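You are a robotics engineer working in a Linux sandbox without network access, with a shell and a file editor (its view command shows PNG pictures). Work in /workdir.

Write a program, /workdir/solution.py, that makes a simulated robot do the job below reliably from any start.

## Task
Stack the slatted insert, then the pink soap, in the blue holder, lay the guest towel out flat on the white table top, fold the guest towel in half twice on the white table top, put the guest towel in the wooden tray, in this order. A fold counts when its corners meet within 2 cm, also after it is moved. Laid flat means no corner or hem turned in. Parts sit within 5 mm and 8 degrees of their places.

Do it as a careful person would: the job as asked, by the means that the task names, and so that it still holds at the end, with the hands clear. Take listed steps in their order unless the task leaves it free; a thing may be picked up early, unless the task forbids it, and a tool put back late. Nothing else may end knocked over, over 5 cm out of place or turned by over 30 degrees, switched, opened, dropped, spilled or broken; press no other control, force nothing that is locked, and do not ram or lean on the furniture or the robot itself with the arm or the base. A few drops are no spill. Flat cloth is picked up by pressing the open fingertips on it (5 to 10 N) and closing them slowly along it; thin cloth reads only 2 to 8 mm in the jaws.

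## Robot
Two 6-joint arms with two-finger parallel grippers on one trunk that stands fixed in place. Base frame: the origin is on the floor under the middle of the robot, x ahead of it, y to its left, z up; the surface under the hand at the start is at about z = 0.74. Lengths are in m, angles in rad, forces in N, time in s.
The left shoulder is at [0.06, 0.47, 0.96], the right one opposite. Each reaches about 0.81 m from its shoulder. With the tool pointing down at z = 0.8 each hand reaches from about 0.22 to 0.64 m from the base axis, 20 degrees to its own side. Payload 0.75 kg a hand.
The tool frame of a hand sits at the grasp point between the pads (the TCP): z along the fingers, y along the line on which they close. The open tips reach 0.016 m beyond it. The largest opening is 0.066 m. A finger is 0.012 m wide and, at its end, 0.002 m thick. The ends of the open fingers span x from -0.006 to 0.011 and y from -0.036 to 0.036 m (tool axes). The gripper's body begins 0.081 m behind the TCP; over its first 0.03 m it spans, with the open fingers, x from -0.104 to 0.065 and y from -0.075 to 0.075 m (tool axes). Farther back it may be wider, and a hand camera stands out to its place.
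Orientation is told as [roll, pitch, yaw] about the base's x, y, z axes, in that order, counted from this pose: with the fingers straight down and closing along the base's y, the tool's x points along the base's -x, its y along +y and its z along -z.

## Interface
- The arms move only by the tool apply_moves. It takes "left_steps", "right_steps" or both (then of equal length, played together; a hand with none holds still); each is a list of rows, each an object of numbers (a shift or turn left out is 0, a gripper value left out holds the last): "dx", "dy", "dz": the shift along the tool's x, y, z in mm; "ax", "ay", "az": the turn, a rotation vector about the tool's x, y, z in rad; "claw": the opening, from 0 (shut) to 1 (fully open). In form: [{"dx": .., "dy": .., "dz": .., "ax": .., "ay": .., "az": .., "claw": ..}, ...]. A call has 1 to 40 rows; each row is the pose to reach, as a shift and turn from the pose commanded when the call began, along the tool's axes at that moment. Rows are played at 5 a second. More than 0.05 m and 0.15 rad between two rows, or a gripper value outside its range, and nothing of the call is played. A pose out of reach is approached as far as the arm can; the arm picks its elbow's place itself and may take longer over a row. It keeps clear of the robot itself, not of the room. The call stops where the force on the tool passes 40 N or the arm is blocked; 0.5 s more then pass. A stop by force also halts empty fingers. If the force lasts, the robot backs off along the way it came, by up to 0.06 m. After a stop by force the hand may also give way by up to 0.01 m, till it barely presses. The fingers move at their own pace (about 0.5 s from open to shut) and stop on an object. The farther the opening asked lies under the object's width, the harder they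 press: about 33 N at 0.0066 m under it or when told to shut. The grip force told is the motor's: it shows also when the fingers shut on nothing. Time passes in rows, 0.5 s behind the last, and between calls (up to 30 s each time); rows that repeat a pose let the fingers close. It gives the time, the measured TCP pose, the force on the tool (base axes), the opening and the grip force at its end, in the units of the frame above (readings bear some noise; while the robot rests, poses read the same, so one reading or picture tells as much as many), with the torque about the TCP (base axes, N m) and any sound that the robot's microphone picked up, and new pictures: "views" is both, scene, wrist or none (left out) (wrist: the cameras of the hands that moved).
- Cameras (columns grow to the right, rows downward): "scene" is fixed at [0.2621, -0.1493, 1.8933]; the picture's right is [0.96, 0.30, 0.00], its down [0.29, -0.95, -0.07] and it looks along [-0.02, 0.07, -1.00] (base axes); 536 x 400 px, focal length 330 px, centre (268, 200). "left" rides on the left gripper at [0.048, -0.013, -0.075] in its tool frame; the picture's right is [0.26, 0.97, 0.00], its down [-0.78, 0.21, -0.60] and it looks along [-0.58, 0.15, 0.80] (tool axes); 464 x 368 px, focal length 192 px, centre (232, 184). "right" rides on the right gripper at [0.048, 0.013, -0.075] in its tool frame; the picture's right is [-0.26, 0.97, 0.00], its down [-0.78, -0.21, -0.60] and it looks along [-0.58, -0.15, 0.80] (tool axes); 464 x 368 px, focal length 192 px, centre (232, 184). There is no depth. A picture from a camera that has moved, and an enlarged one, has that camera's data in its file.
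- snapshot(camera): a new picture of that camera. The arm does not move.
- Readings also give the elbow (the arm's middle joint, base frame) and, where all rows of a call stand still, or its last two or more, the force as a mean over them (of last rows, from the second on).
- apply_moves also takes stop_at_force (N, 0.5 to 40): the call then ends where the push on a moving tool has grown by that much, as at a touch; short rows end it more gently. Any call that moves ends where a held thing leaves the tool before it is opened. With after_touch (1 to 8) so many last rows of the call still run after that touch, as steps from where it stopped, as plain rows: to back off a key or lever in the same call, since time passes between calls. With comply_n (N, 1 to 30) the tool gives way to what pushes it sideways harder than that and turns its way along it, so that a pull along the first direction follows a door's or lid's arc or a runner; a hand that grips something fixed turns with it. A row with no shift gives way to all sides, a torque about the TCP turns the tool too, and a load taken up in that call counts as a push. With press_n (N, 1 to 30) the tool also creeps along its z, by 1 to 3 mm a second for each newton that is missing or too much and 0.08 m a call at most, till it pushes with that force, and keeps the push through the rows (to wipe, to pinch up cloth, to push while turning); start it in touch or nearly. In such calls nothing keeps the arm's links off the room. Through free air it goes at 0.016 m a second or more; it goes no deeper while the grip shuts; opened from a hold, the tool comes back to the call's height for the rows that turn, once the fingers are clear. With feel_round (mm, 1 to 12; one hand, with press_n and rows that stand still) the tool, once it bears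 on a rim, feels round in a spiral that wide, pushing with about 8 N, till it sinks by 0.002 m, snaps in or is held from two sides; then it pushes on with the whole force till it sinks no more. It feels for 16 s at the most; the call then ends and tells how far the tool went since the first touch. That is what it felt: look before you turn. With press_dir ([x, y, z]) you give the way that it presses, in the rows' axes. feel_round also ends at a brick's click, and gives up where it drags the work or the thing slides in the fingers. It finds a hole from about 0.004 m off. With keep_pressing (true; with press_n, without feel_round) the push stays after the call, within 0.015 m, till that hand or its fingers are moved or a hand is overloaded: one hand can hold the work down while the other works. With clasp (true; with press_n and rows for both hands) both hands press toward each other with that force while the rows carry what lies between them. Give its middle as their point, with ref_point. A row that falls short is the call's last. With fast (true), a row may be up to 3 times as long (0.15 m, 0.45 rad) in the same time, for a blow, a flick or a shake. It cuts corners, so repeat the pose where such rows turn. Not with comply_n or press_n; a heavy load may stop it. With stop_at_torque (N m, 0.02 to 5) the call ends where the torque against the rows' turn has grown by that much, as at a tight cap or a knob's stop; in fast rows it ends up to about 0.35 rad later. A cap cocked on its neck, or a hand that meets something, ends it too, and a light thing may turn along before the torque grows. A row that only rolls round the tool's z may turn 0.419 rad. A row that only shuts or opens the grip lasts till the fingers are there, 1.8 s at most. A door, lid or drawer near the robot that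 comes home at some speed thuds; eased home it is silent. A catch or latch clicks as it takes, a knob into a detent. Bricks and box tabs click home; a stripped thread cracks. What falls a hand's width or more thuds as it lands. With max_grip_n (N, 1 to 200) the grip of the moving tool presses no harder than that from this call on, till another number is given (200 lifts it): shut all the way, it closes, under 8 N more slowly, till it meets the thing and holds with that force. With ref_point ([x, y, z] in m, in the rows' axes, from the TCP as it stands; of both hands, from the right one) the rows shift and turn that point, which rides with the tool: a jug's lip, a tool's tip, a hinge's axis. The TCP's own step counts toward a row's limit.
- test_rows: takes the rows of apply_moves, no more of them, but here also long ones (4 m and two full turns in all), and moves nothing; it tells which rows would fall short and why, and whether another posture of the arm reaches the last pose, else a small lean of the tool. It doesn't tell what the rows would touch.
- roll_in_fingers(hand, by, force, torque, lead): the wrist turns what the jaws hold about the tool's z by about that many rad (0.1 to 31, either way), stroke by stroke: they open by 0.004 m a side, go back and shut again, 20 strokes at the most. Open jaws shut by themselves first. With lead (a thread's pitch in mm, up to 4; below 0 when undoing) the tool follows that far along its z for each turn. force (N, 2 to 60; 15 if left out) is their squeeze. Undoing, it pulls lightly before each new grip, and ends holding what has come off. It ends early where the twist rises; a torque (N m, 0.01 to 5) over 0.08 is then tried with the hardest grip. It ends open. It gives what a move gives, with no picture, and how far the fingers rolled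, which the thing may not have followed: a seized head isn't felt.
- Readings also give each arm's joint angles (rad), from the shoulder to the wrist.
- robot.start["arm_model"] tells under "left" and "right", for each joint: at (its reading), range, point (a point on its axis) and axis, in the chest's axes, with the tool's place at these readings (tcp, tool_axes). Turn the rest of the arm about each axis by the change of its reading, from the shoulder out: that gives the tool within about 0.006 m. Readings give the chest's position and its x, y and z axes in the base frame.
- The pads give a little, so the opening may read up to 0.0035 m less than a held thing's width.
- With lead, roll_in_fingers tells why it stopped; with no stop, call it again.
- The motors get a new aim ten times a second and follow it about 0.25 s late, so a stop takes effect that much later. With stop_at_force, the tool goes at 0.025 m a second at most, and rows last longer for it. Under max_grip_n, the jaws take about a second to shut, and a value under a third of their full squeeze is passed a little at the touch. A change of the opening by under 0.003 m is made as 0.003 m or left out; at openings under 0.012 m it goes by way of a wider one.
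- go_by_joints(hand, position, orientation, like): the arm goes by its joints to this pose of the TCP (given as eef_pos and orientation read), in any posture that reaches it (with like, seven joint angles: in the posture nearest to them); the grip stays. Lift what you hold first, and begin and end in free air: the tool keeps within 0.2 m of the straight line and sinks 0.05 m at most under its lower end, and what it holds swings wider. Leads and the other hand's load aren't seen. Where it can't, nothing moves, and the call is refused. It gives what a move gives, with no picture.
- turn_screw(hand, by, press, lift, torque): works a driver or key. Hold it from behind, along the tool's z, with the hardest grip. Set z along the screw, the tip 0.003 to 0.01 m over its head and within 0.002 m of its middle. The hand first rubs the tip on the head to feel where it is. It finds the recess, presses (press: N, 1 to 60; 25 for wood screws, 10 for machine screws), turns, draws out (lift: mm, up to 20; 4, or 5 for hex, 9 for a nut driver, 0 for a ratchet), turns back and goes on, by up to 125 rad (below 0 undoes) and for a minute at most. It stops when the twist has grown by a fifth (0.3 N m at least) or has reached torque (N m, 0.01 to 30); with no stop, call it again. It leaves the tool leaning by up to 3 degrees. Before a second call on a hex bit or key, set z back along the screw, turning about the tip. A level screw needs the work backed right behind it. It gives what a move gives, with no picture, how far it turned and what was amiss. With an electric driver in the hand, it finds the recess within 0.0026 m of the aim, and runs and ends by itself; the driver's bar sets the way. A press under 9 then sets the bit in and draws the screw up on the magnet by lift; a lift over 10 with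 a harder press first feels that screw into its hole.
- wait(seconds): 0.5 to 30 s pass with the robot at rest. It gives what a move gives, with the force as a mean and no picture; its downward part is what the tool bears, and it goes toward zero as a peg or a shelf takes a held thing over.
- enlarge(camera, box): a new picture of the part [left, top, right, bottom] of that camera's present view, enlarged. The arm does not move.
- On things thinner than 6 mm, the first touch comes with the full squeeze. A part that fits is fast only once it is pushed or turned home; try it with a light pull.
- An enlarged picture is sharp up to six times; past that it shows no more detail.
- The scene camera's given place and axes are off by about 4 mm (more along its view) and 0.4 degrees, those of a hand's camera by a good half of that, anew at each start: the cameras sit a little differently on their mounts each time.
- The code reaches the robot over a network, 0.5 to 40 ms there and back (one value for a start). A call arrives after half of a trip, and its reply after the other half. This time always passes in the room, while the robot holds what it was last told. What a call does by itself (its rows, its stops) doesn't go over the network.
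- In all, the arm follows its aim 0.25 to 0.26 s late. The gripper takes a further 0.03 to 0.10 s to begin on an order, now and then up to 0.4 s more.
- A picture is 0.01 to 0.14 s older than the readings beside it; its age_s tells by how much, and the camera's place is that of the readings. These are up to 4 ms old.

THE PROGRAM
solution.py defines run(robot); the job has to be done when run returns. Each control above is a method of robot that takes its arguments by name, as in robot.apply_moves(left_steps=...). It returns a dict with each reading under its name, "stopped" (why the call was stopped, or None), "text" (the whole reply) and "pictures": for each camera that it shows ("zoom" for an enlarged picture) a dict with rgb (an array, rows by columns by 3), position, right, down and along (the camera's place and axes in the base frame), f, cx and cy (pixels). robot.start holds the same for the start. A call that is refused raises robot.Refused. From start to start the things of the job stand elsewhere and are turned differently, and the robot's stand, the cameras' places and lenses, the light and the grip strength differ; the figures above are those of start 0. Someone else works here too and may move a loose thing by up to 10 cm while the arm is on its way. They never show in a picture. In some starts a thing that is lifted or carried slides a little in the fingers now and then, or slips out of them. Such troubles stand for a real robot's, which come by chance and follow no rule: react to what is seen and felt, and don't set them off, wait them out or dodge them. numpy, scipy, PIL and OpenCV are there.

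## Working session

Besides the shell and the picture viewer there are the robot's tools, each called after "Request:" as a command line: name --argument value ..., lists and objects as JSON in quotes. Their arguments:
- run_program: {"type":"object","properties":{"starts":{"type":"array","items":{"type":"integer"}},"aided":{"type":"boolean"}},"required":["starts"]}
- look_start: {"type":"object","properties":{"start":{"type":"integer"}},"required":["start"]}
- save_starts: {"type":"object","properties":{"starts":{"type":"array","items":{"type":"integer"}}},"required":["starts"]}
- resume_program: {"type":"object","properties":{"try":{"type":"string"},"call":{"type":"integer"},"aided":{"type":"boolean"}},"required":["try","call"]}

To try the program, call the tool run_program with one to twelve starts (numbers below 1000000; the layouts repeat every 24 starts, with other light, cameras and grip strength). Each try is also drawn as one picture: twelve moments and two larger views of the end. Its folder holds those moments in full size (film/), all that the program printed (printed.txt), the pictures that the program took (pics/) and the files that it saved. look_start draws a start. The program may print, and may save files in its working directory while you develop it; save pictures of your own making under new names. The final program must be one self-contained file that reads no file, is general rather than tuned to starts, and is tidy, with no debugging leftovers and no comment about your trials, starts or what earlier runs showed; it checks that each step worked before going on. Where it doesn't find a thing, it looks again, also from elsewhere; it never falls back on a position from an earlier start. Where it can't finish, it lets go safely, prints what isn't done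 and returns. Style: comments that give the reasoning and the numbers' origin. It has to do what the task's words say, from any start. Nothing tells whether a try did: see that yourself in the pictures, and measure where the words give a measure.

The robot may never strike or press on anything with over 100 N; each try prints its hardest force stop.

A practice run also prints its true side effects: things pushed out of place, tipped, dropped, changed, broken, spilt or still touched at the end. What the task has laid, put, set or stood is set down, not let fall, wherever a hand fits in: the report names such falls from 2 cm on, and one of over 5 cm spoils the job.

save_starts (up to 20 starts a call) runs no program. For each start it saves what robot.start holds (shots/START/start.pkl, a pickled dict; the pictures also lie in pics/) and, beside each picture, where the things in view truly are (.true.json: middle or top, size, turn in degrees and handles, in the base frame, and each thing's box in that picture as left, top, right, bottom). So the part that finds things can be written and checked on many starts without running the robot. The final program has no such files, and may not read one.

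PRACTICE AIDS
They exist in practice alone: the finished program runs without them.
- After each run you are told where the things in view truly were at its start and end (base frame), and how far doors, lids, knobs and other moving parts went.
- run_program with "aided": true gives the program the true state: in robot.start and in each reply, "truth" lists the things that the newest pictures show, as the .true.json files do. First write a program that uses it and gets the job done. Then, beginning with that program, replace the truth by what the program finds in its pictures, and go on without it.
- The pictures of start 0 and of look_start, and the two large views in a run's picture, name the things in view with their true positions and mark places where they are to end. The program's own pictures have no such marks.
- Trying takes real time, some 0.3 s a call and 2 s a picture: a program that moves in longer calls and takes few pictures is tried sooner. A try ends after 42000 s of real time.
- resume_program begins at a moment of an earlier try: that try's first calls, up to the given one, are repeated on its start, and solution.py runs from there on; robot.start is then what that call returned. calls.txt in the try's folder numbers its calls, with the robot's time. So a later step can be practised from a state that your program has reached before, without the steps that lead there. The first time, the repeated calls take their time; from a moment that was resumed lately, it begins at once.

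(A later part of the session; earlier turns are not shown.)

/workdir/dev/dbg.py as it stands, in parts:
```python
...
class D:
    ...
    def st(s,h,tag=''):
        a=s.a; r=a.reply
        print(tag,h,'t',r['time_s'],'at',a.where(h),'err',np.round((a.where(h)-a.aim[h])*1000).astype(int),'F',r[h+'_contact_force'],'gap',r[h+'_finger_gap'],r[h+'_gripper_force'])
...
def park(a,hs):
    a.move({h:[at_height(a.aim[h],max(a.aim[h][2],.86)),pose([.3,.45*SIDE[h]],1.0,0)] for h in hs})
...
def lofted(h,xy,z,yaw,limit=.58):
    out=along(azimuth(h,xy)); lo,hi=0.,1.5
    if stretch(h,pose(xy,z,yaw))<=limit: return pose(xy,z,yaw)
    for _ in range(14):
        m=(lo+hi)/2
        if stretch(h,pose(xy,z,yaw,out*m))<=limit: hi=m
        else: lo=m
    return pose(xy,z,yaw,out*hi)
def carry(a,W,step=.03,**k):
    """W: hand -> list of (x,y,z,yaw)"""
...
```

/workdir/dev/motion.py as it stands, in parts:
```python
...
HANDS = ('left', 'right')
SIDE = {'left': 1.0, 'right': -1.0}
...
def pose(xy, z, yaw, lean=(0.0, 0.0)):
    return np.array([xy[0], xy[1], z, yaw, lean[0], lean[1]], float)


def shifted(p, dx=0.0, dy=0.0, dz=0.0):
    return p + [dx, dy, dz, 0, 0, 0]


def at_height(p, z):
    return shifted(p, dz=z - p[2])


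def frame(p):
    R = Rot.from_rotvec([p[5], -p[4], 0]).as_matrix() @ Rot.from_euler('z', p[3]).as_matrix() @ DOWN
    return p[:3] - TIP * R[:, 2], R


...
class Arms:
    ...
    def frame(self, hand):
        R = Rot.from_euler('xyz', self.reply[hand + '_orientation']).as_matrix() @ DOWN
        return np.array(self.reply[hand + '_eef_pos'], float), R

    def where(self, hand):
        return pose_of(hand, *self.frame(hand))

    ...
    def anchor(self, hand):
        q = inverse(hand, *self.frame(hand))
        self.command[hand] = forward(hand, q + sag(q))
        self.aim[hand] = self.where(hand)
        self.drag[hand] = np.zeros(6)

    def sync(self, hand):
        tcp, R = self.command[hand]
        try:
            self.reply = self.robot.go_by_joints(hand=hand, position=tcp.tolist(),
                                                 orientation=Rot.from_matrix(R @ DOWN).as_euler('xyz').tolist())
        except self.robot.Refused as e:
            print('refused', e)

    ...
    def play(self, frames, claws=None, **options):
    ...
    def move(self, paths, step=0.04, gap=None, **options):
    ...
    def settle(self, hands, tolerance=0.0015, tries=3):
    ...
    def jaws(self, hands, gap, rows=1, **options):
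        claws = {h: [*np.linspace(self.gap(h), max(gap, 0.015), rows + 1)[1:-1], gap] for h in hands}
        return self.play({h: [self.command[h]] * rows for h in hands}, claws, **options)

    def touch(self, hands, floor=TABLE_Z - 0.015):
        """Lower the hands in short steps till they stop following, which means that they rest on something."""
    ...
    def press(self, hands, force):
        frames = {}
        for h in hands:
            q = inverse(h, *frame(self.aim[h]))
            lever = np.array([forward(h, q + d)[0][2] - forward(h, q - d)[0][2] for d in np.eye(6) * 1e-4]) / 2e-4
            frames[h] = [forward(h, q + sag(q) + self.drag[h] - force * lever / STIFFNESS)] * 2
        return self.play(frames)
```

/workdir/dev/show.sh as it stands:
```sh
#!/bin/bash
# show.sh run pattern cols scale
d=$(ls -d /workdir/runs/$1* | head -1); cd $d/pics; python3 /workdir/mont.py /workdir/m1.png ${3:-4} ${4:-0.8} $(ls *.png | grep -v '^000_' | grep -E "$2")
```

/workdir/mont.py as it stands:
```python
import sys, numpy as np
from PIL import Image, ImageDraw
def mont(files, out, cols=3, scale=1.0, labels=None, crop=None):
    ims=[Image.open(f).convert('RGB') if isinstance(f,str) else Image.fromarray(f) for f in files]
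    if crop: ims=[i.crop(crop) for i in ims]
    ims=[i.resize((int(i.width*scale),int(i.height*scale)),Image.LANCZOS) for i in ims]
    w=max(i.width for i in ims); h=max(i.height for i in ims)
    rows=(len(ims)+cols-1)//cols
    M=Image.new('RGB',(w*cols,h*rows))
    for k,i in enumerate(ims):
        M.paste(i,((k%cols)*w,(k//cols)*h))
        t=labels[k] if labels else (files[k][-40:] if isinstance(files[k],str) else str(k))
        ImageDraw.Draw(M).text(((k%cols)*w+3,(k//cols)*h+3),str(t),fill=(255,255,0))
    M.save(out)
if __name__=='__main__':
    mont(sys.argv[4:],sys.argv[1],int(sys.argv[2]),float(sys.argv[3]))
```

Request:
resume_program --try "017_start3" --call 43 --aided true

```text
start 3: the program ran to its end; ended at 119 s after 23 calls; force stops 0; side effects: none; picture: runs/019_start3/film.png
truly, at the start (base frame, m): soap holder middle [0.629, 0.221, 0.748], turned -28.0 degrees; slatted insert middle [0.513, 0.506, 0.748], turned 166.0 degrees; guest soap middle [0.664, 0.379, 0.753], turned 119.0 degrees; guest towel middle [0.306, 0.349, 0.761], its own corners [[0.305, 0.44, 0.743], [0.262, 0.318, 0.743], [0.317, 0.212, 0.743], [0.381, 0.451, 0.743]], 28% lying open; white table top top [0.57, 0.03, 0.74], turned -90.0 degrees; towel tray top [0.564, -0.248, 0.746], turned -107.0 degrees; wooden tray middle [0.564, -0.248, 0.751], turned -107.0 degrees
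truly, at the end (base frame, m): soap holder middle [0.629, 0.221, 0.748], turned -28.0 degrees; slatted insert middle [0.513, 0.506, 0.748], turned 166.0 degrees; guest soap middle [0.664, 0.379, 0.753], turned 119.0 degrees; guest towel middle [0.379, 0.136, 0.744], its own corners [[0.248, 0.334, 0.753], [0.234, -0.054, 0.743], [0.469, -0.065, 0.743], [0.463, 0.33, 0.743]], 90% lying open; white table top top [0.57, 0.03, 0.74], turned -90.0 degrees; towel tray top [0.564, -0.248, 0.746], turned -107.0 degrees; wooden tray middle [0.564, -0.248, 0.751], turned -107.0 degrees
 towel {'top_z': 0.786, 'own_corners': [[0.326, 0.263, 0.75], [0.53, -0.067, 0.772], [0.322, 0.06, 0.747], [0.53, 0.377, 0.779]], 'lies_open': 0.55} [0.389, 0.245, 0.38, 0.235, 0.203, 0.444]
down left t 98.9 at [ 0.338  0.26   0.743 -0.253 -0.003  0.001] err [-2  0  0  1 -3  1] F [-2.6, 1.4, 12.1] gap 0.04 0.0
shut left t 101.6 at [ 0.338  0.257  0.743 -0.249  0.004 -0.006] err [-1 -3  0  5  4 -6] F [0.8, 0.6, 7.2] gap 0.0041 20.2
 left t 106.5 at [ 0.538  0.318  1.066 -0.791  0.086 -0.03 ] err [-2 -2  6 -6 15 -8] F [0.3, -0.7, -0.8] gap 0.0037 18.7
 right t 106.5 at [ 0.538 -0.046  1.061  0.794  0.477  0.422] err [-2  4  1  9  3  8] F [5.9, 5.7, 2.1] gap 0.0022 19.3
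air towel {'top_z': 1.081, 'own_corners': [[0.537, 0.319, 1.081], [0.534, -0.055, 1.058], [0.507, -0.057, 0.836], [0.544, 0.326, 0.829]], 'lies_open': 0.2} [0.375, 0.224, 0.385, 0.252, 0.45, 0.445]
laid towel {'top_z': 0.76, 'own_corners': [[0.248, 0.334, 0.753], [0.234, -0.054, 0.743], [0.469, -0.065, 0.743], [0.463, 0.33, 0.743]], 'lies_open': 0.9} [0.388, 0.235, 0.395, 0.215, 0.456, 0.447]
```

```bash
cd /workdir && dev/show.sh 019 'zoom|left|right' 2 1.1; cat runs/019_start3/calls.txt | tail -3 | tr '\n' ';'
```

```text
64 114.2 s apply_moves;65 118.7 s apply_moves;66 118.7 s enlarge;
```

View /workdir/m1.png

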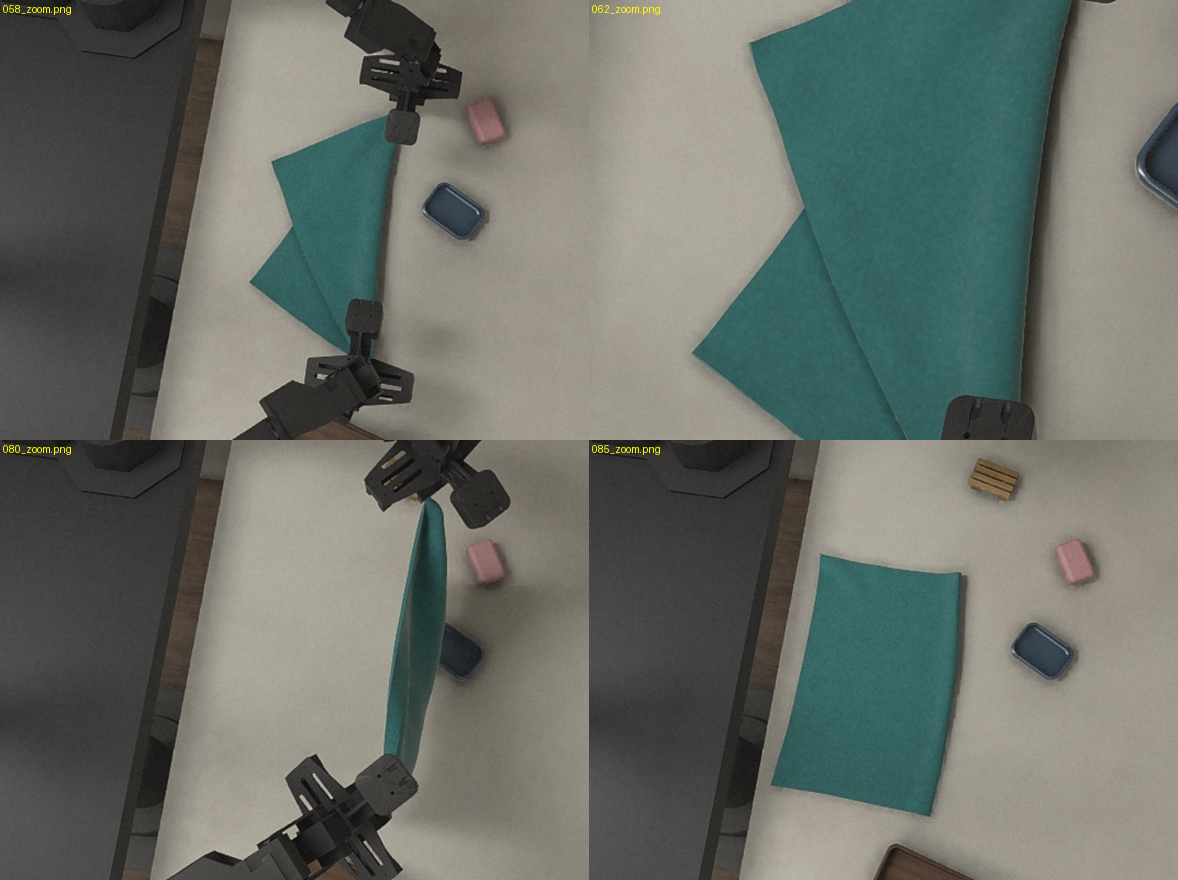

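```bash
cd /workdir && sed -n 58,64p runs/019_start3/calls.txt | tr '\n' ';'; cat > solution.py <<'E'
import sys; sys.path.insert(0,'/workdir/dev')
from dbg import *
def both(a,W,half=.185,yc=.135,yaw=.785,**k):
    return carry(a,{h:[(x,yc+half*SIDE[h],z,-yaw*SIDE[h]) for x,z in W] for h in HANDS},**k)
def run(robot):
    a=Arms(robot); d=D(a); L,R='left','right'
    for h in HANDS: a.sync(h)
    look=lambda t='':d.look(c=(.42,.13,.85),half=.26,tag=t)
    look('0'); robot.wait(seconds=3); look('3s')
    both(a,[(.42,1.10)]); robot.wait(seconds=2); look('moved')
    both(a,[(.42,1.10)],half=.175); robot.wait(seconds=2); look('slack')
    both(a,[(.42,1.10)],half=.185,yaw=1.57); robot.wait(seconds=2); look('yaw90')
    both(a,[(.42,1.10)],half=.185,yaw=0); robot.wait(seconds=2); look('yaw0')
    both(a,[(.42,1.10)]); both(a,[(.36,1.16),(.48,1.10),(.36,1.16),(.48,1.10),(.42,1.1)]); robot.wait(seconds=2); look('shaken')
E
```

```text
58 98.9 s apply_moves;59 101.6 s apply_moves;60 106.5 s apply_moves;61 108.0 s wait;62 108.0 s enlarge;63 113.3 s apply_moves;64 114.2 s apply_moves;
```

Request:
resume_program --try "019_start3" --call 62 --aided true

```text
start 3: the program ran to its end; ended at 140 s after 22 calls; force stops 0; side effects: guest towel is still touched; picture: runs/020_start3/film.png
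truly, at the start (base frame, m): soap holder middle [0.629, 0.221, 0.748], turned -28.0 degrees; slatted insert middle [0.513, 0.506, 0.748], turned 166.0 degrees; guest soap middle [0.664, 0.379, 0.753], turned 119.0 degrees; guest towel middle [0.306, 0.349, 0.761], its own corners [[0.305, 0.44, 0.743], [0.262, 0.318, 0.743], [0.317, 0.212, 0.743], [0.381, 0.451, 0.743]], 28% lying open; white table top top [0.57, 0.03, 0.74], turned -90.0 degrees; towel tray top [0.564, -0.248, 0.746], turned -107.0 degrees; wooden tray middle [0.564, -0.248, 0.751], turned -107.0 degrees
truly, at the end (base frame, m): soap holder middle [0.629, 0.221, 0.748], turned -28.0 degrees; slatted insert middle [0.513, 0.506, 0.748], turned 166.0 degrees; guest soap middle [0.664, 0.379, 0.753], turned 119.0 degrees; guest towel middle [0.436, 0.13, 0.974], its own corners [[0.422, 0.323, 1.111], [0.413, -0.055, 1.1], [0.389, -0.061, 0.864], [0.406, 0.318, 0.841]], 15% lying open; white table top top [0.57, 0.03, 0.74], turned -90.0 degrees; towel tray top [0.564, -0.248, 0.746], turned -107.0 degrees; wooden tray middle [0.564, -0.248, 0.751], turned -107.0 degrees
0 towel {'top_z': 1.081, 'own_corners': [[0.538, 0.319, 1.081], [0.534, -0.056, 1.058], [0.508, -0.057, 0.835], [0.554, 0.326, 0.828]], 'lies_open': 0.2} [0.376, 0.225, 0.386, 0.254, 0.45, 0.446]
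3s towel {'top_z': 1.081, 'own_corners': [[0.538, 0.319, 1.081], [0.534, -0.056, 1.057], [0.508, -0.057, 0.835], [0.553, 0.326, 0.829]], 'lies_open': 0.19} [0.376, 0.224, 0.386, 0.253, 0.45, 0.445]
moved towel {'top_z': 1.114, 'own_corners': [[0.419, 0.322, 1.111], [0.416, -0.056, 1.096], [0.393, -0.057, 0.867], [0.434, 0.326, 0.856]], 'lies_open': 0.17} [0.378, 0.23, 0.385, 0.255, 0.452, 0.451]
slack towel {'top_z': 1.118, 'own_corners': [[0.419, 0.312, 1.114], [0.417, -0.047, 1.1], [0.388, -0.055, 0.873], [0.434, 0.324, 0.86]], 'lies_open': 0.25} [0.359, 0.229, 0.382, 0.255, 0.44, 0.442]
yaw90 towel {'top_z': 1.114, 'own_corners': [[0.422, 0.324, 1.113], [0.419, -0.059, 1.099], [0.384, -0.062, 0.869], [0.392, 0.319, 0.86]], 'lies_open': 0.15} [0.383, 0.233, 0.381, 0.255, 0.458, 0.448]
yaw0 towel {'top_z': 1.117, 'own_corners': [[0.418, 0.32, 1.113], [0.412, -0.052, 1.104], [0.397, -0.062, 0.866], [0.414, 0.323, 0.843]], 'lies_open': 0.13} [0.372, 0.239, 0.386, 0.27, 0.455, 0.457]
shaken towel {'top_z': 1.115, 'own_corners': [[0.422, 0.323, 1.111], [0.413, -0.055, 1.1], [0.389, -0.061, 0.864], [0.406, 0.318, 0.841]], 'lies_open': 0.15} [0.378, 0.237, 0.38, 0.271, 0.458, 0.454]
```

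```bash
cd /workdir && dev/show.sh 020 'zoom' 4 0.7
```

```text
(no output)
```

View /workdir/m1.png

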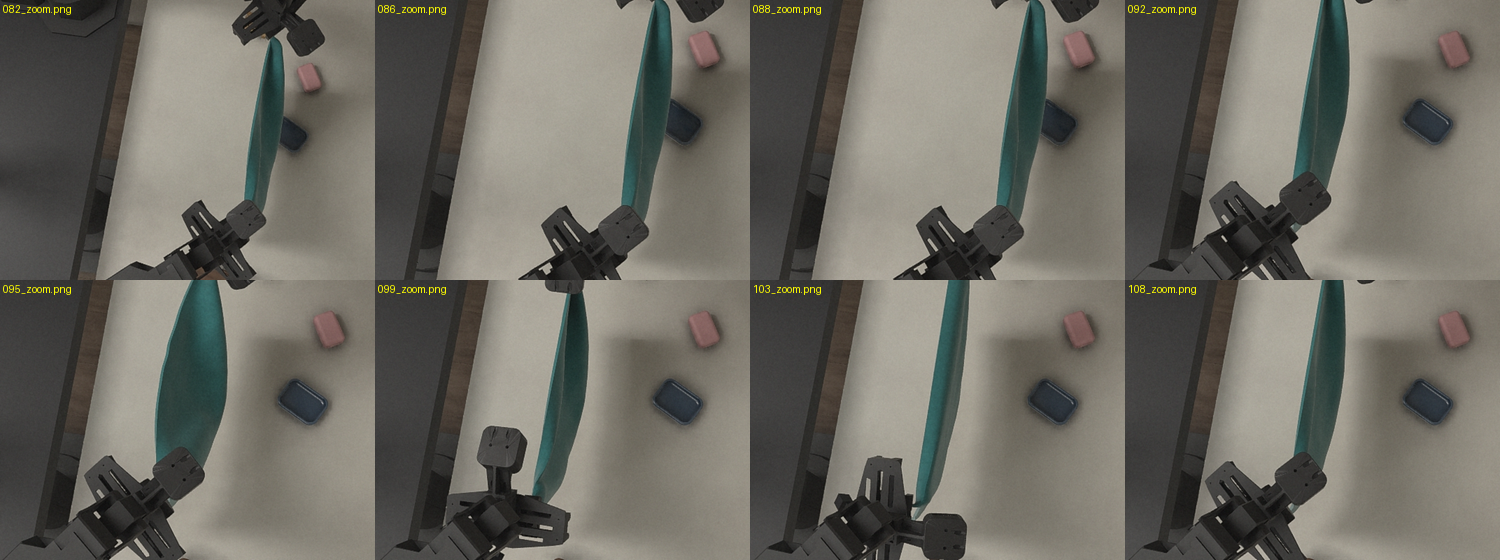

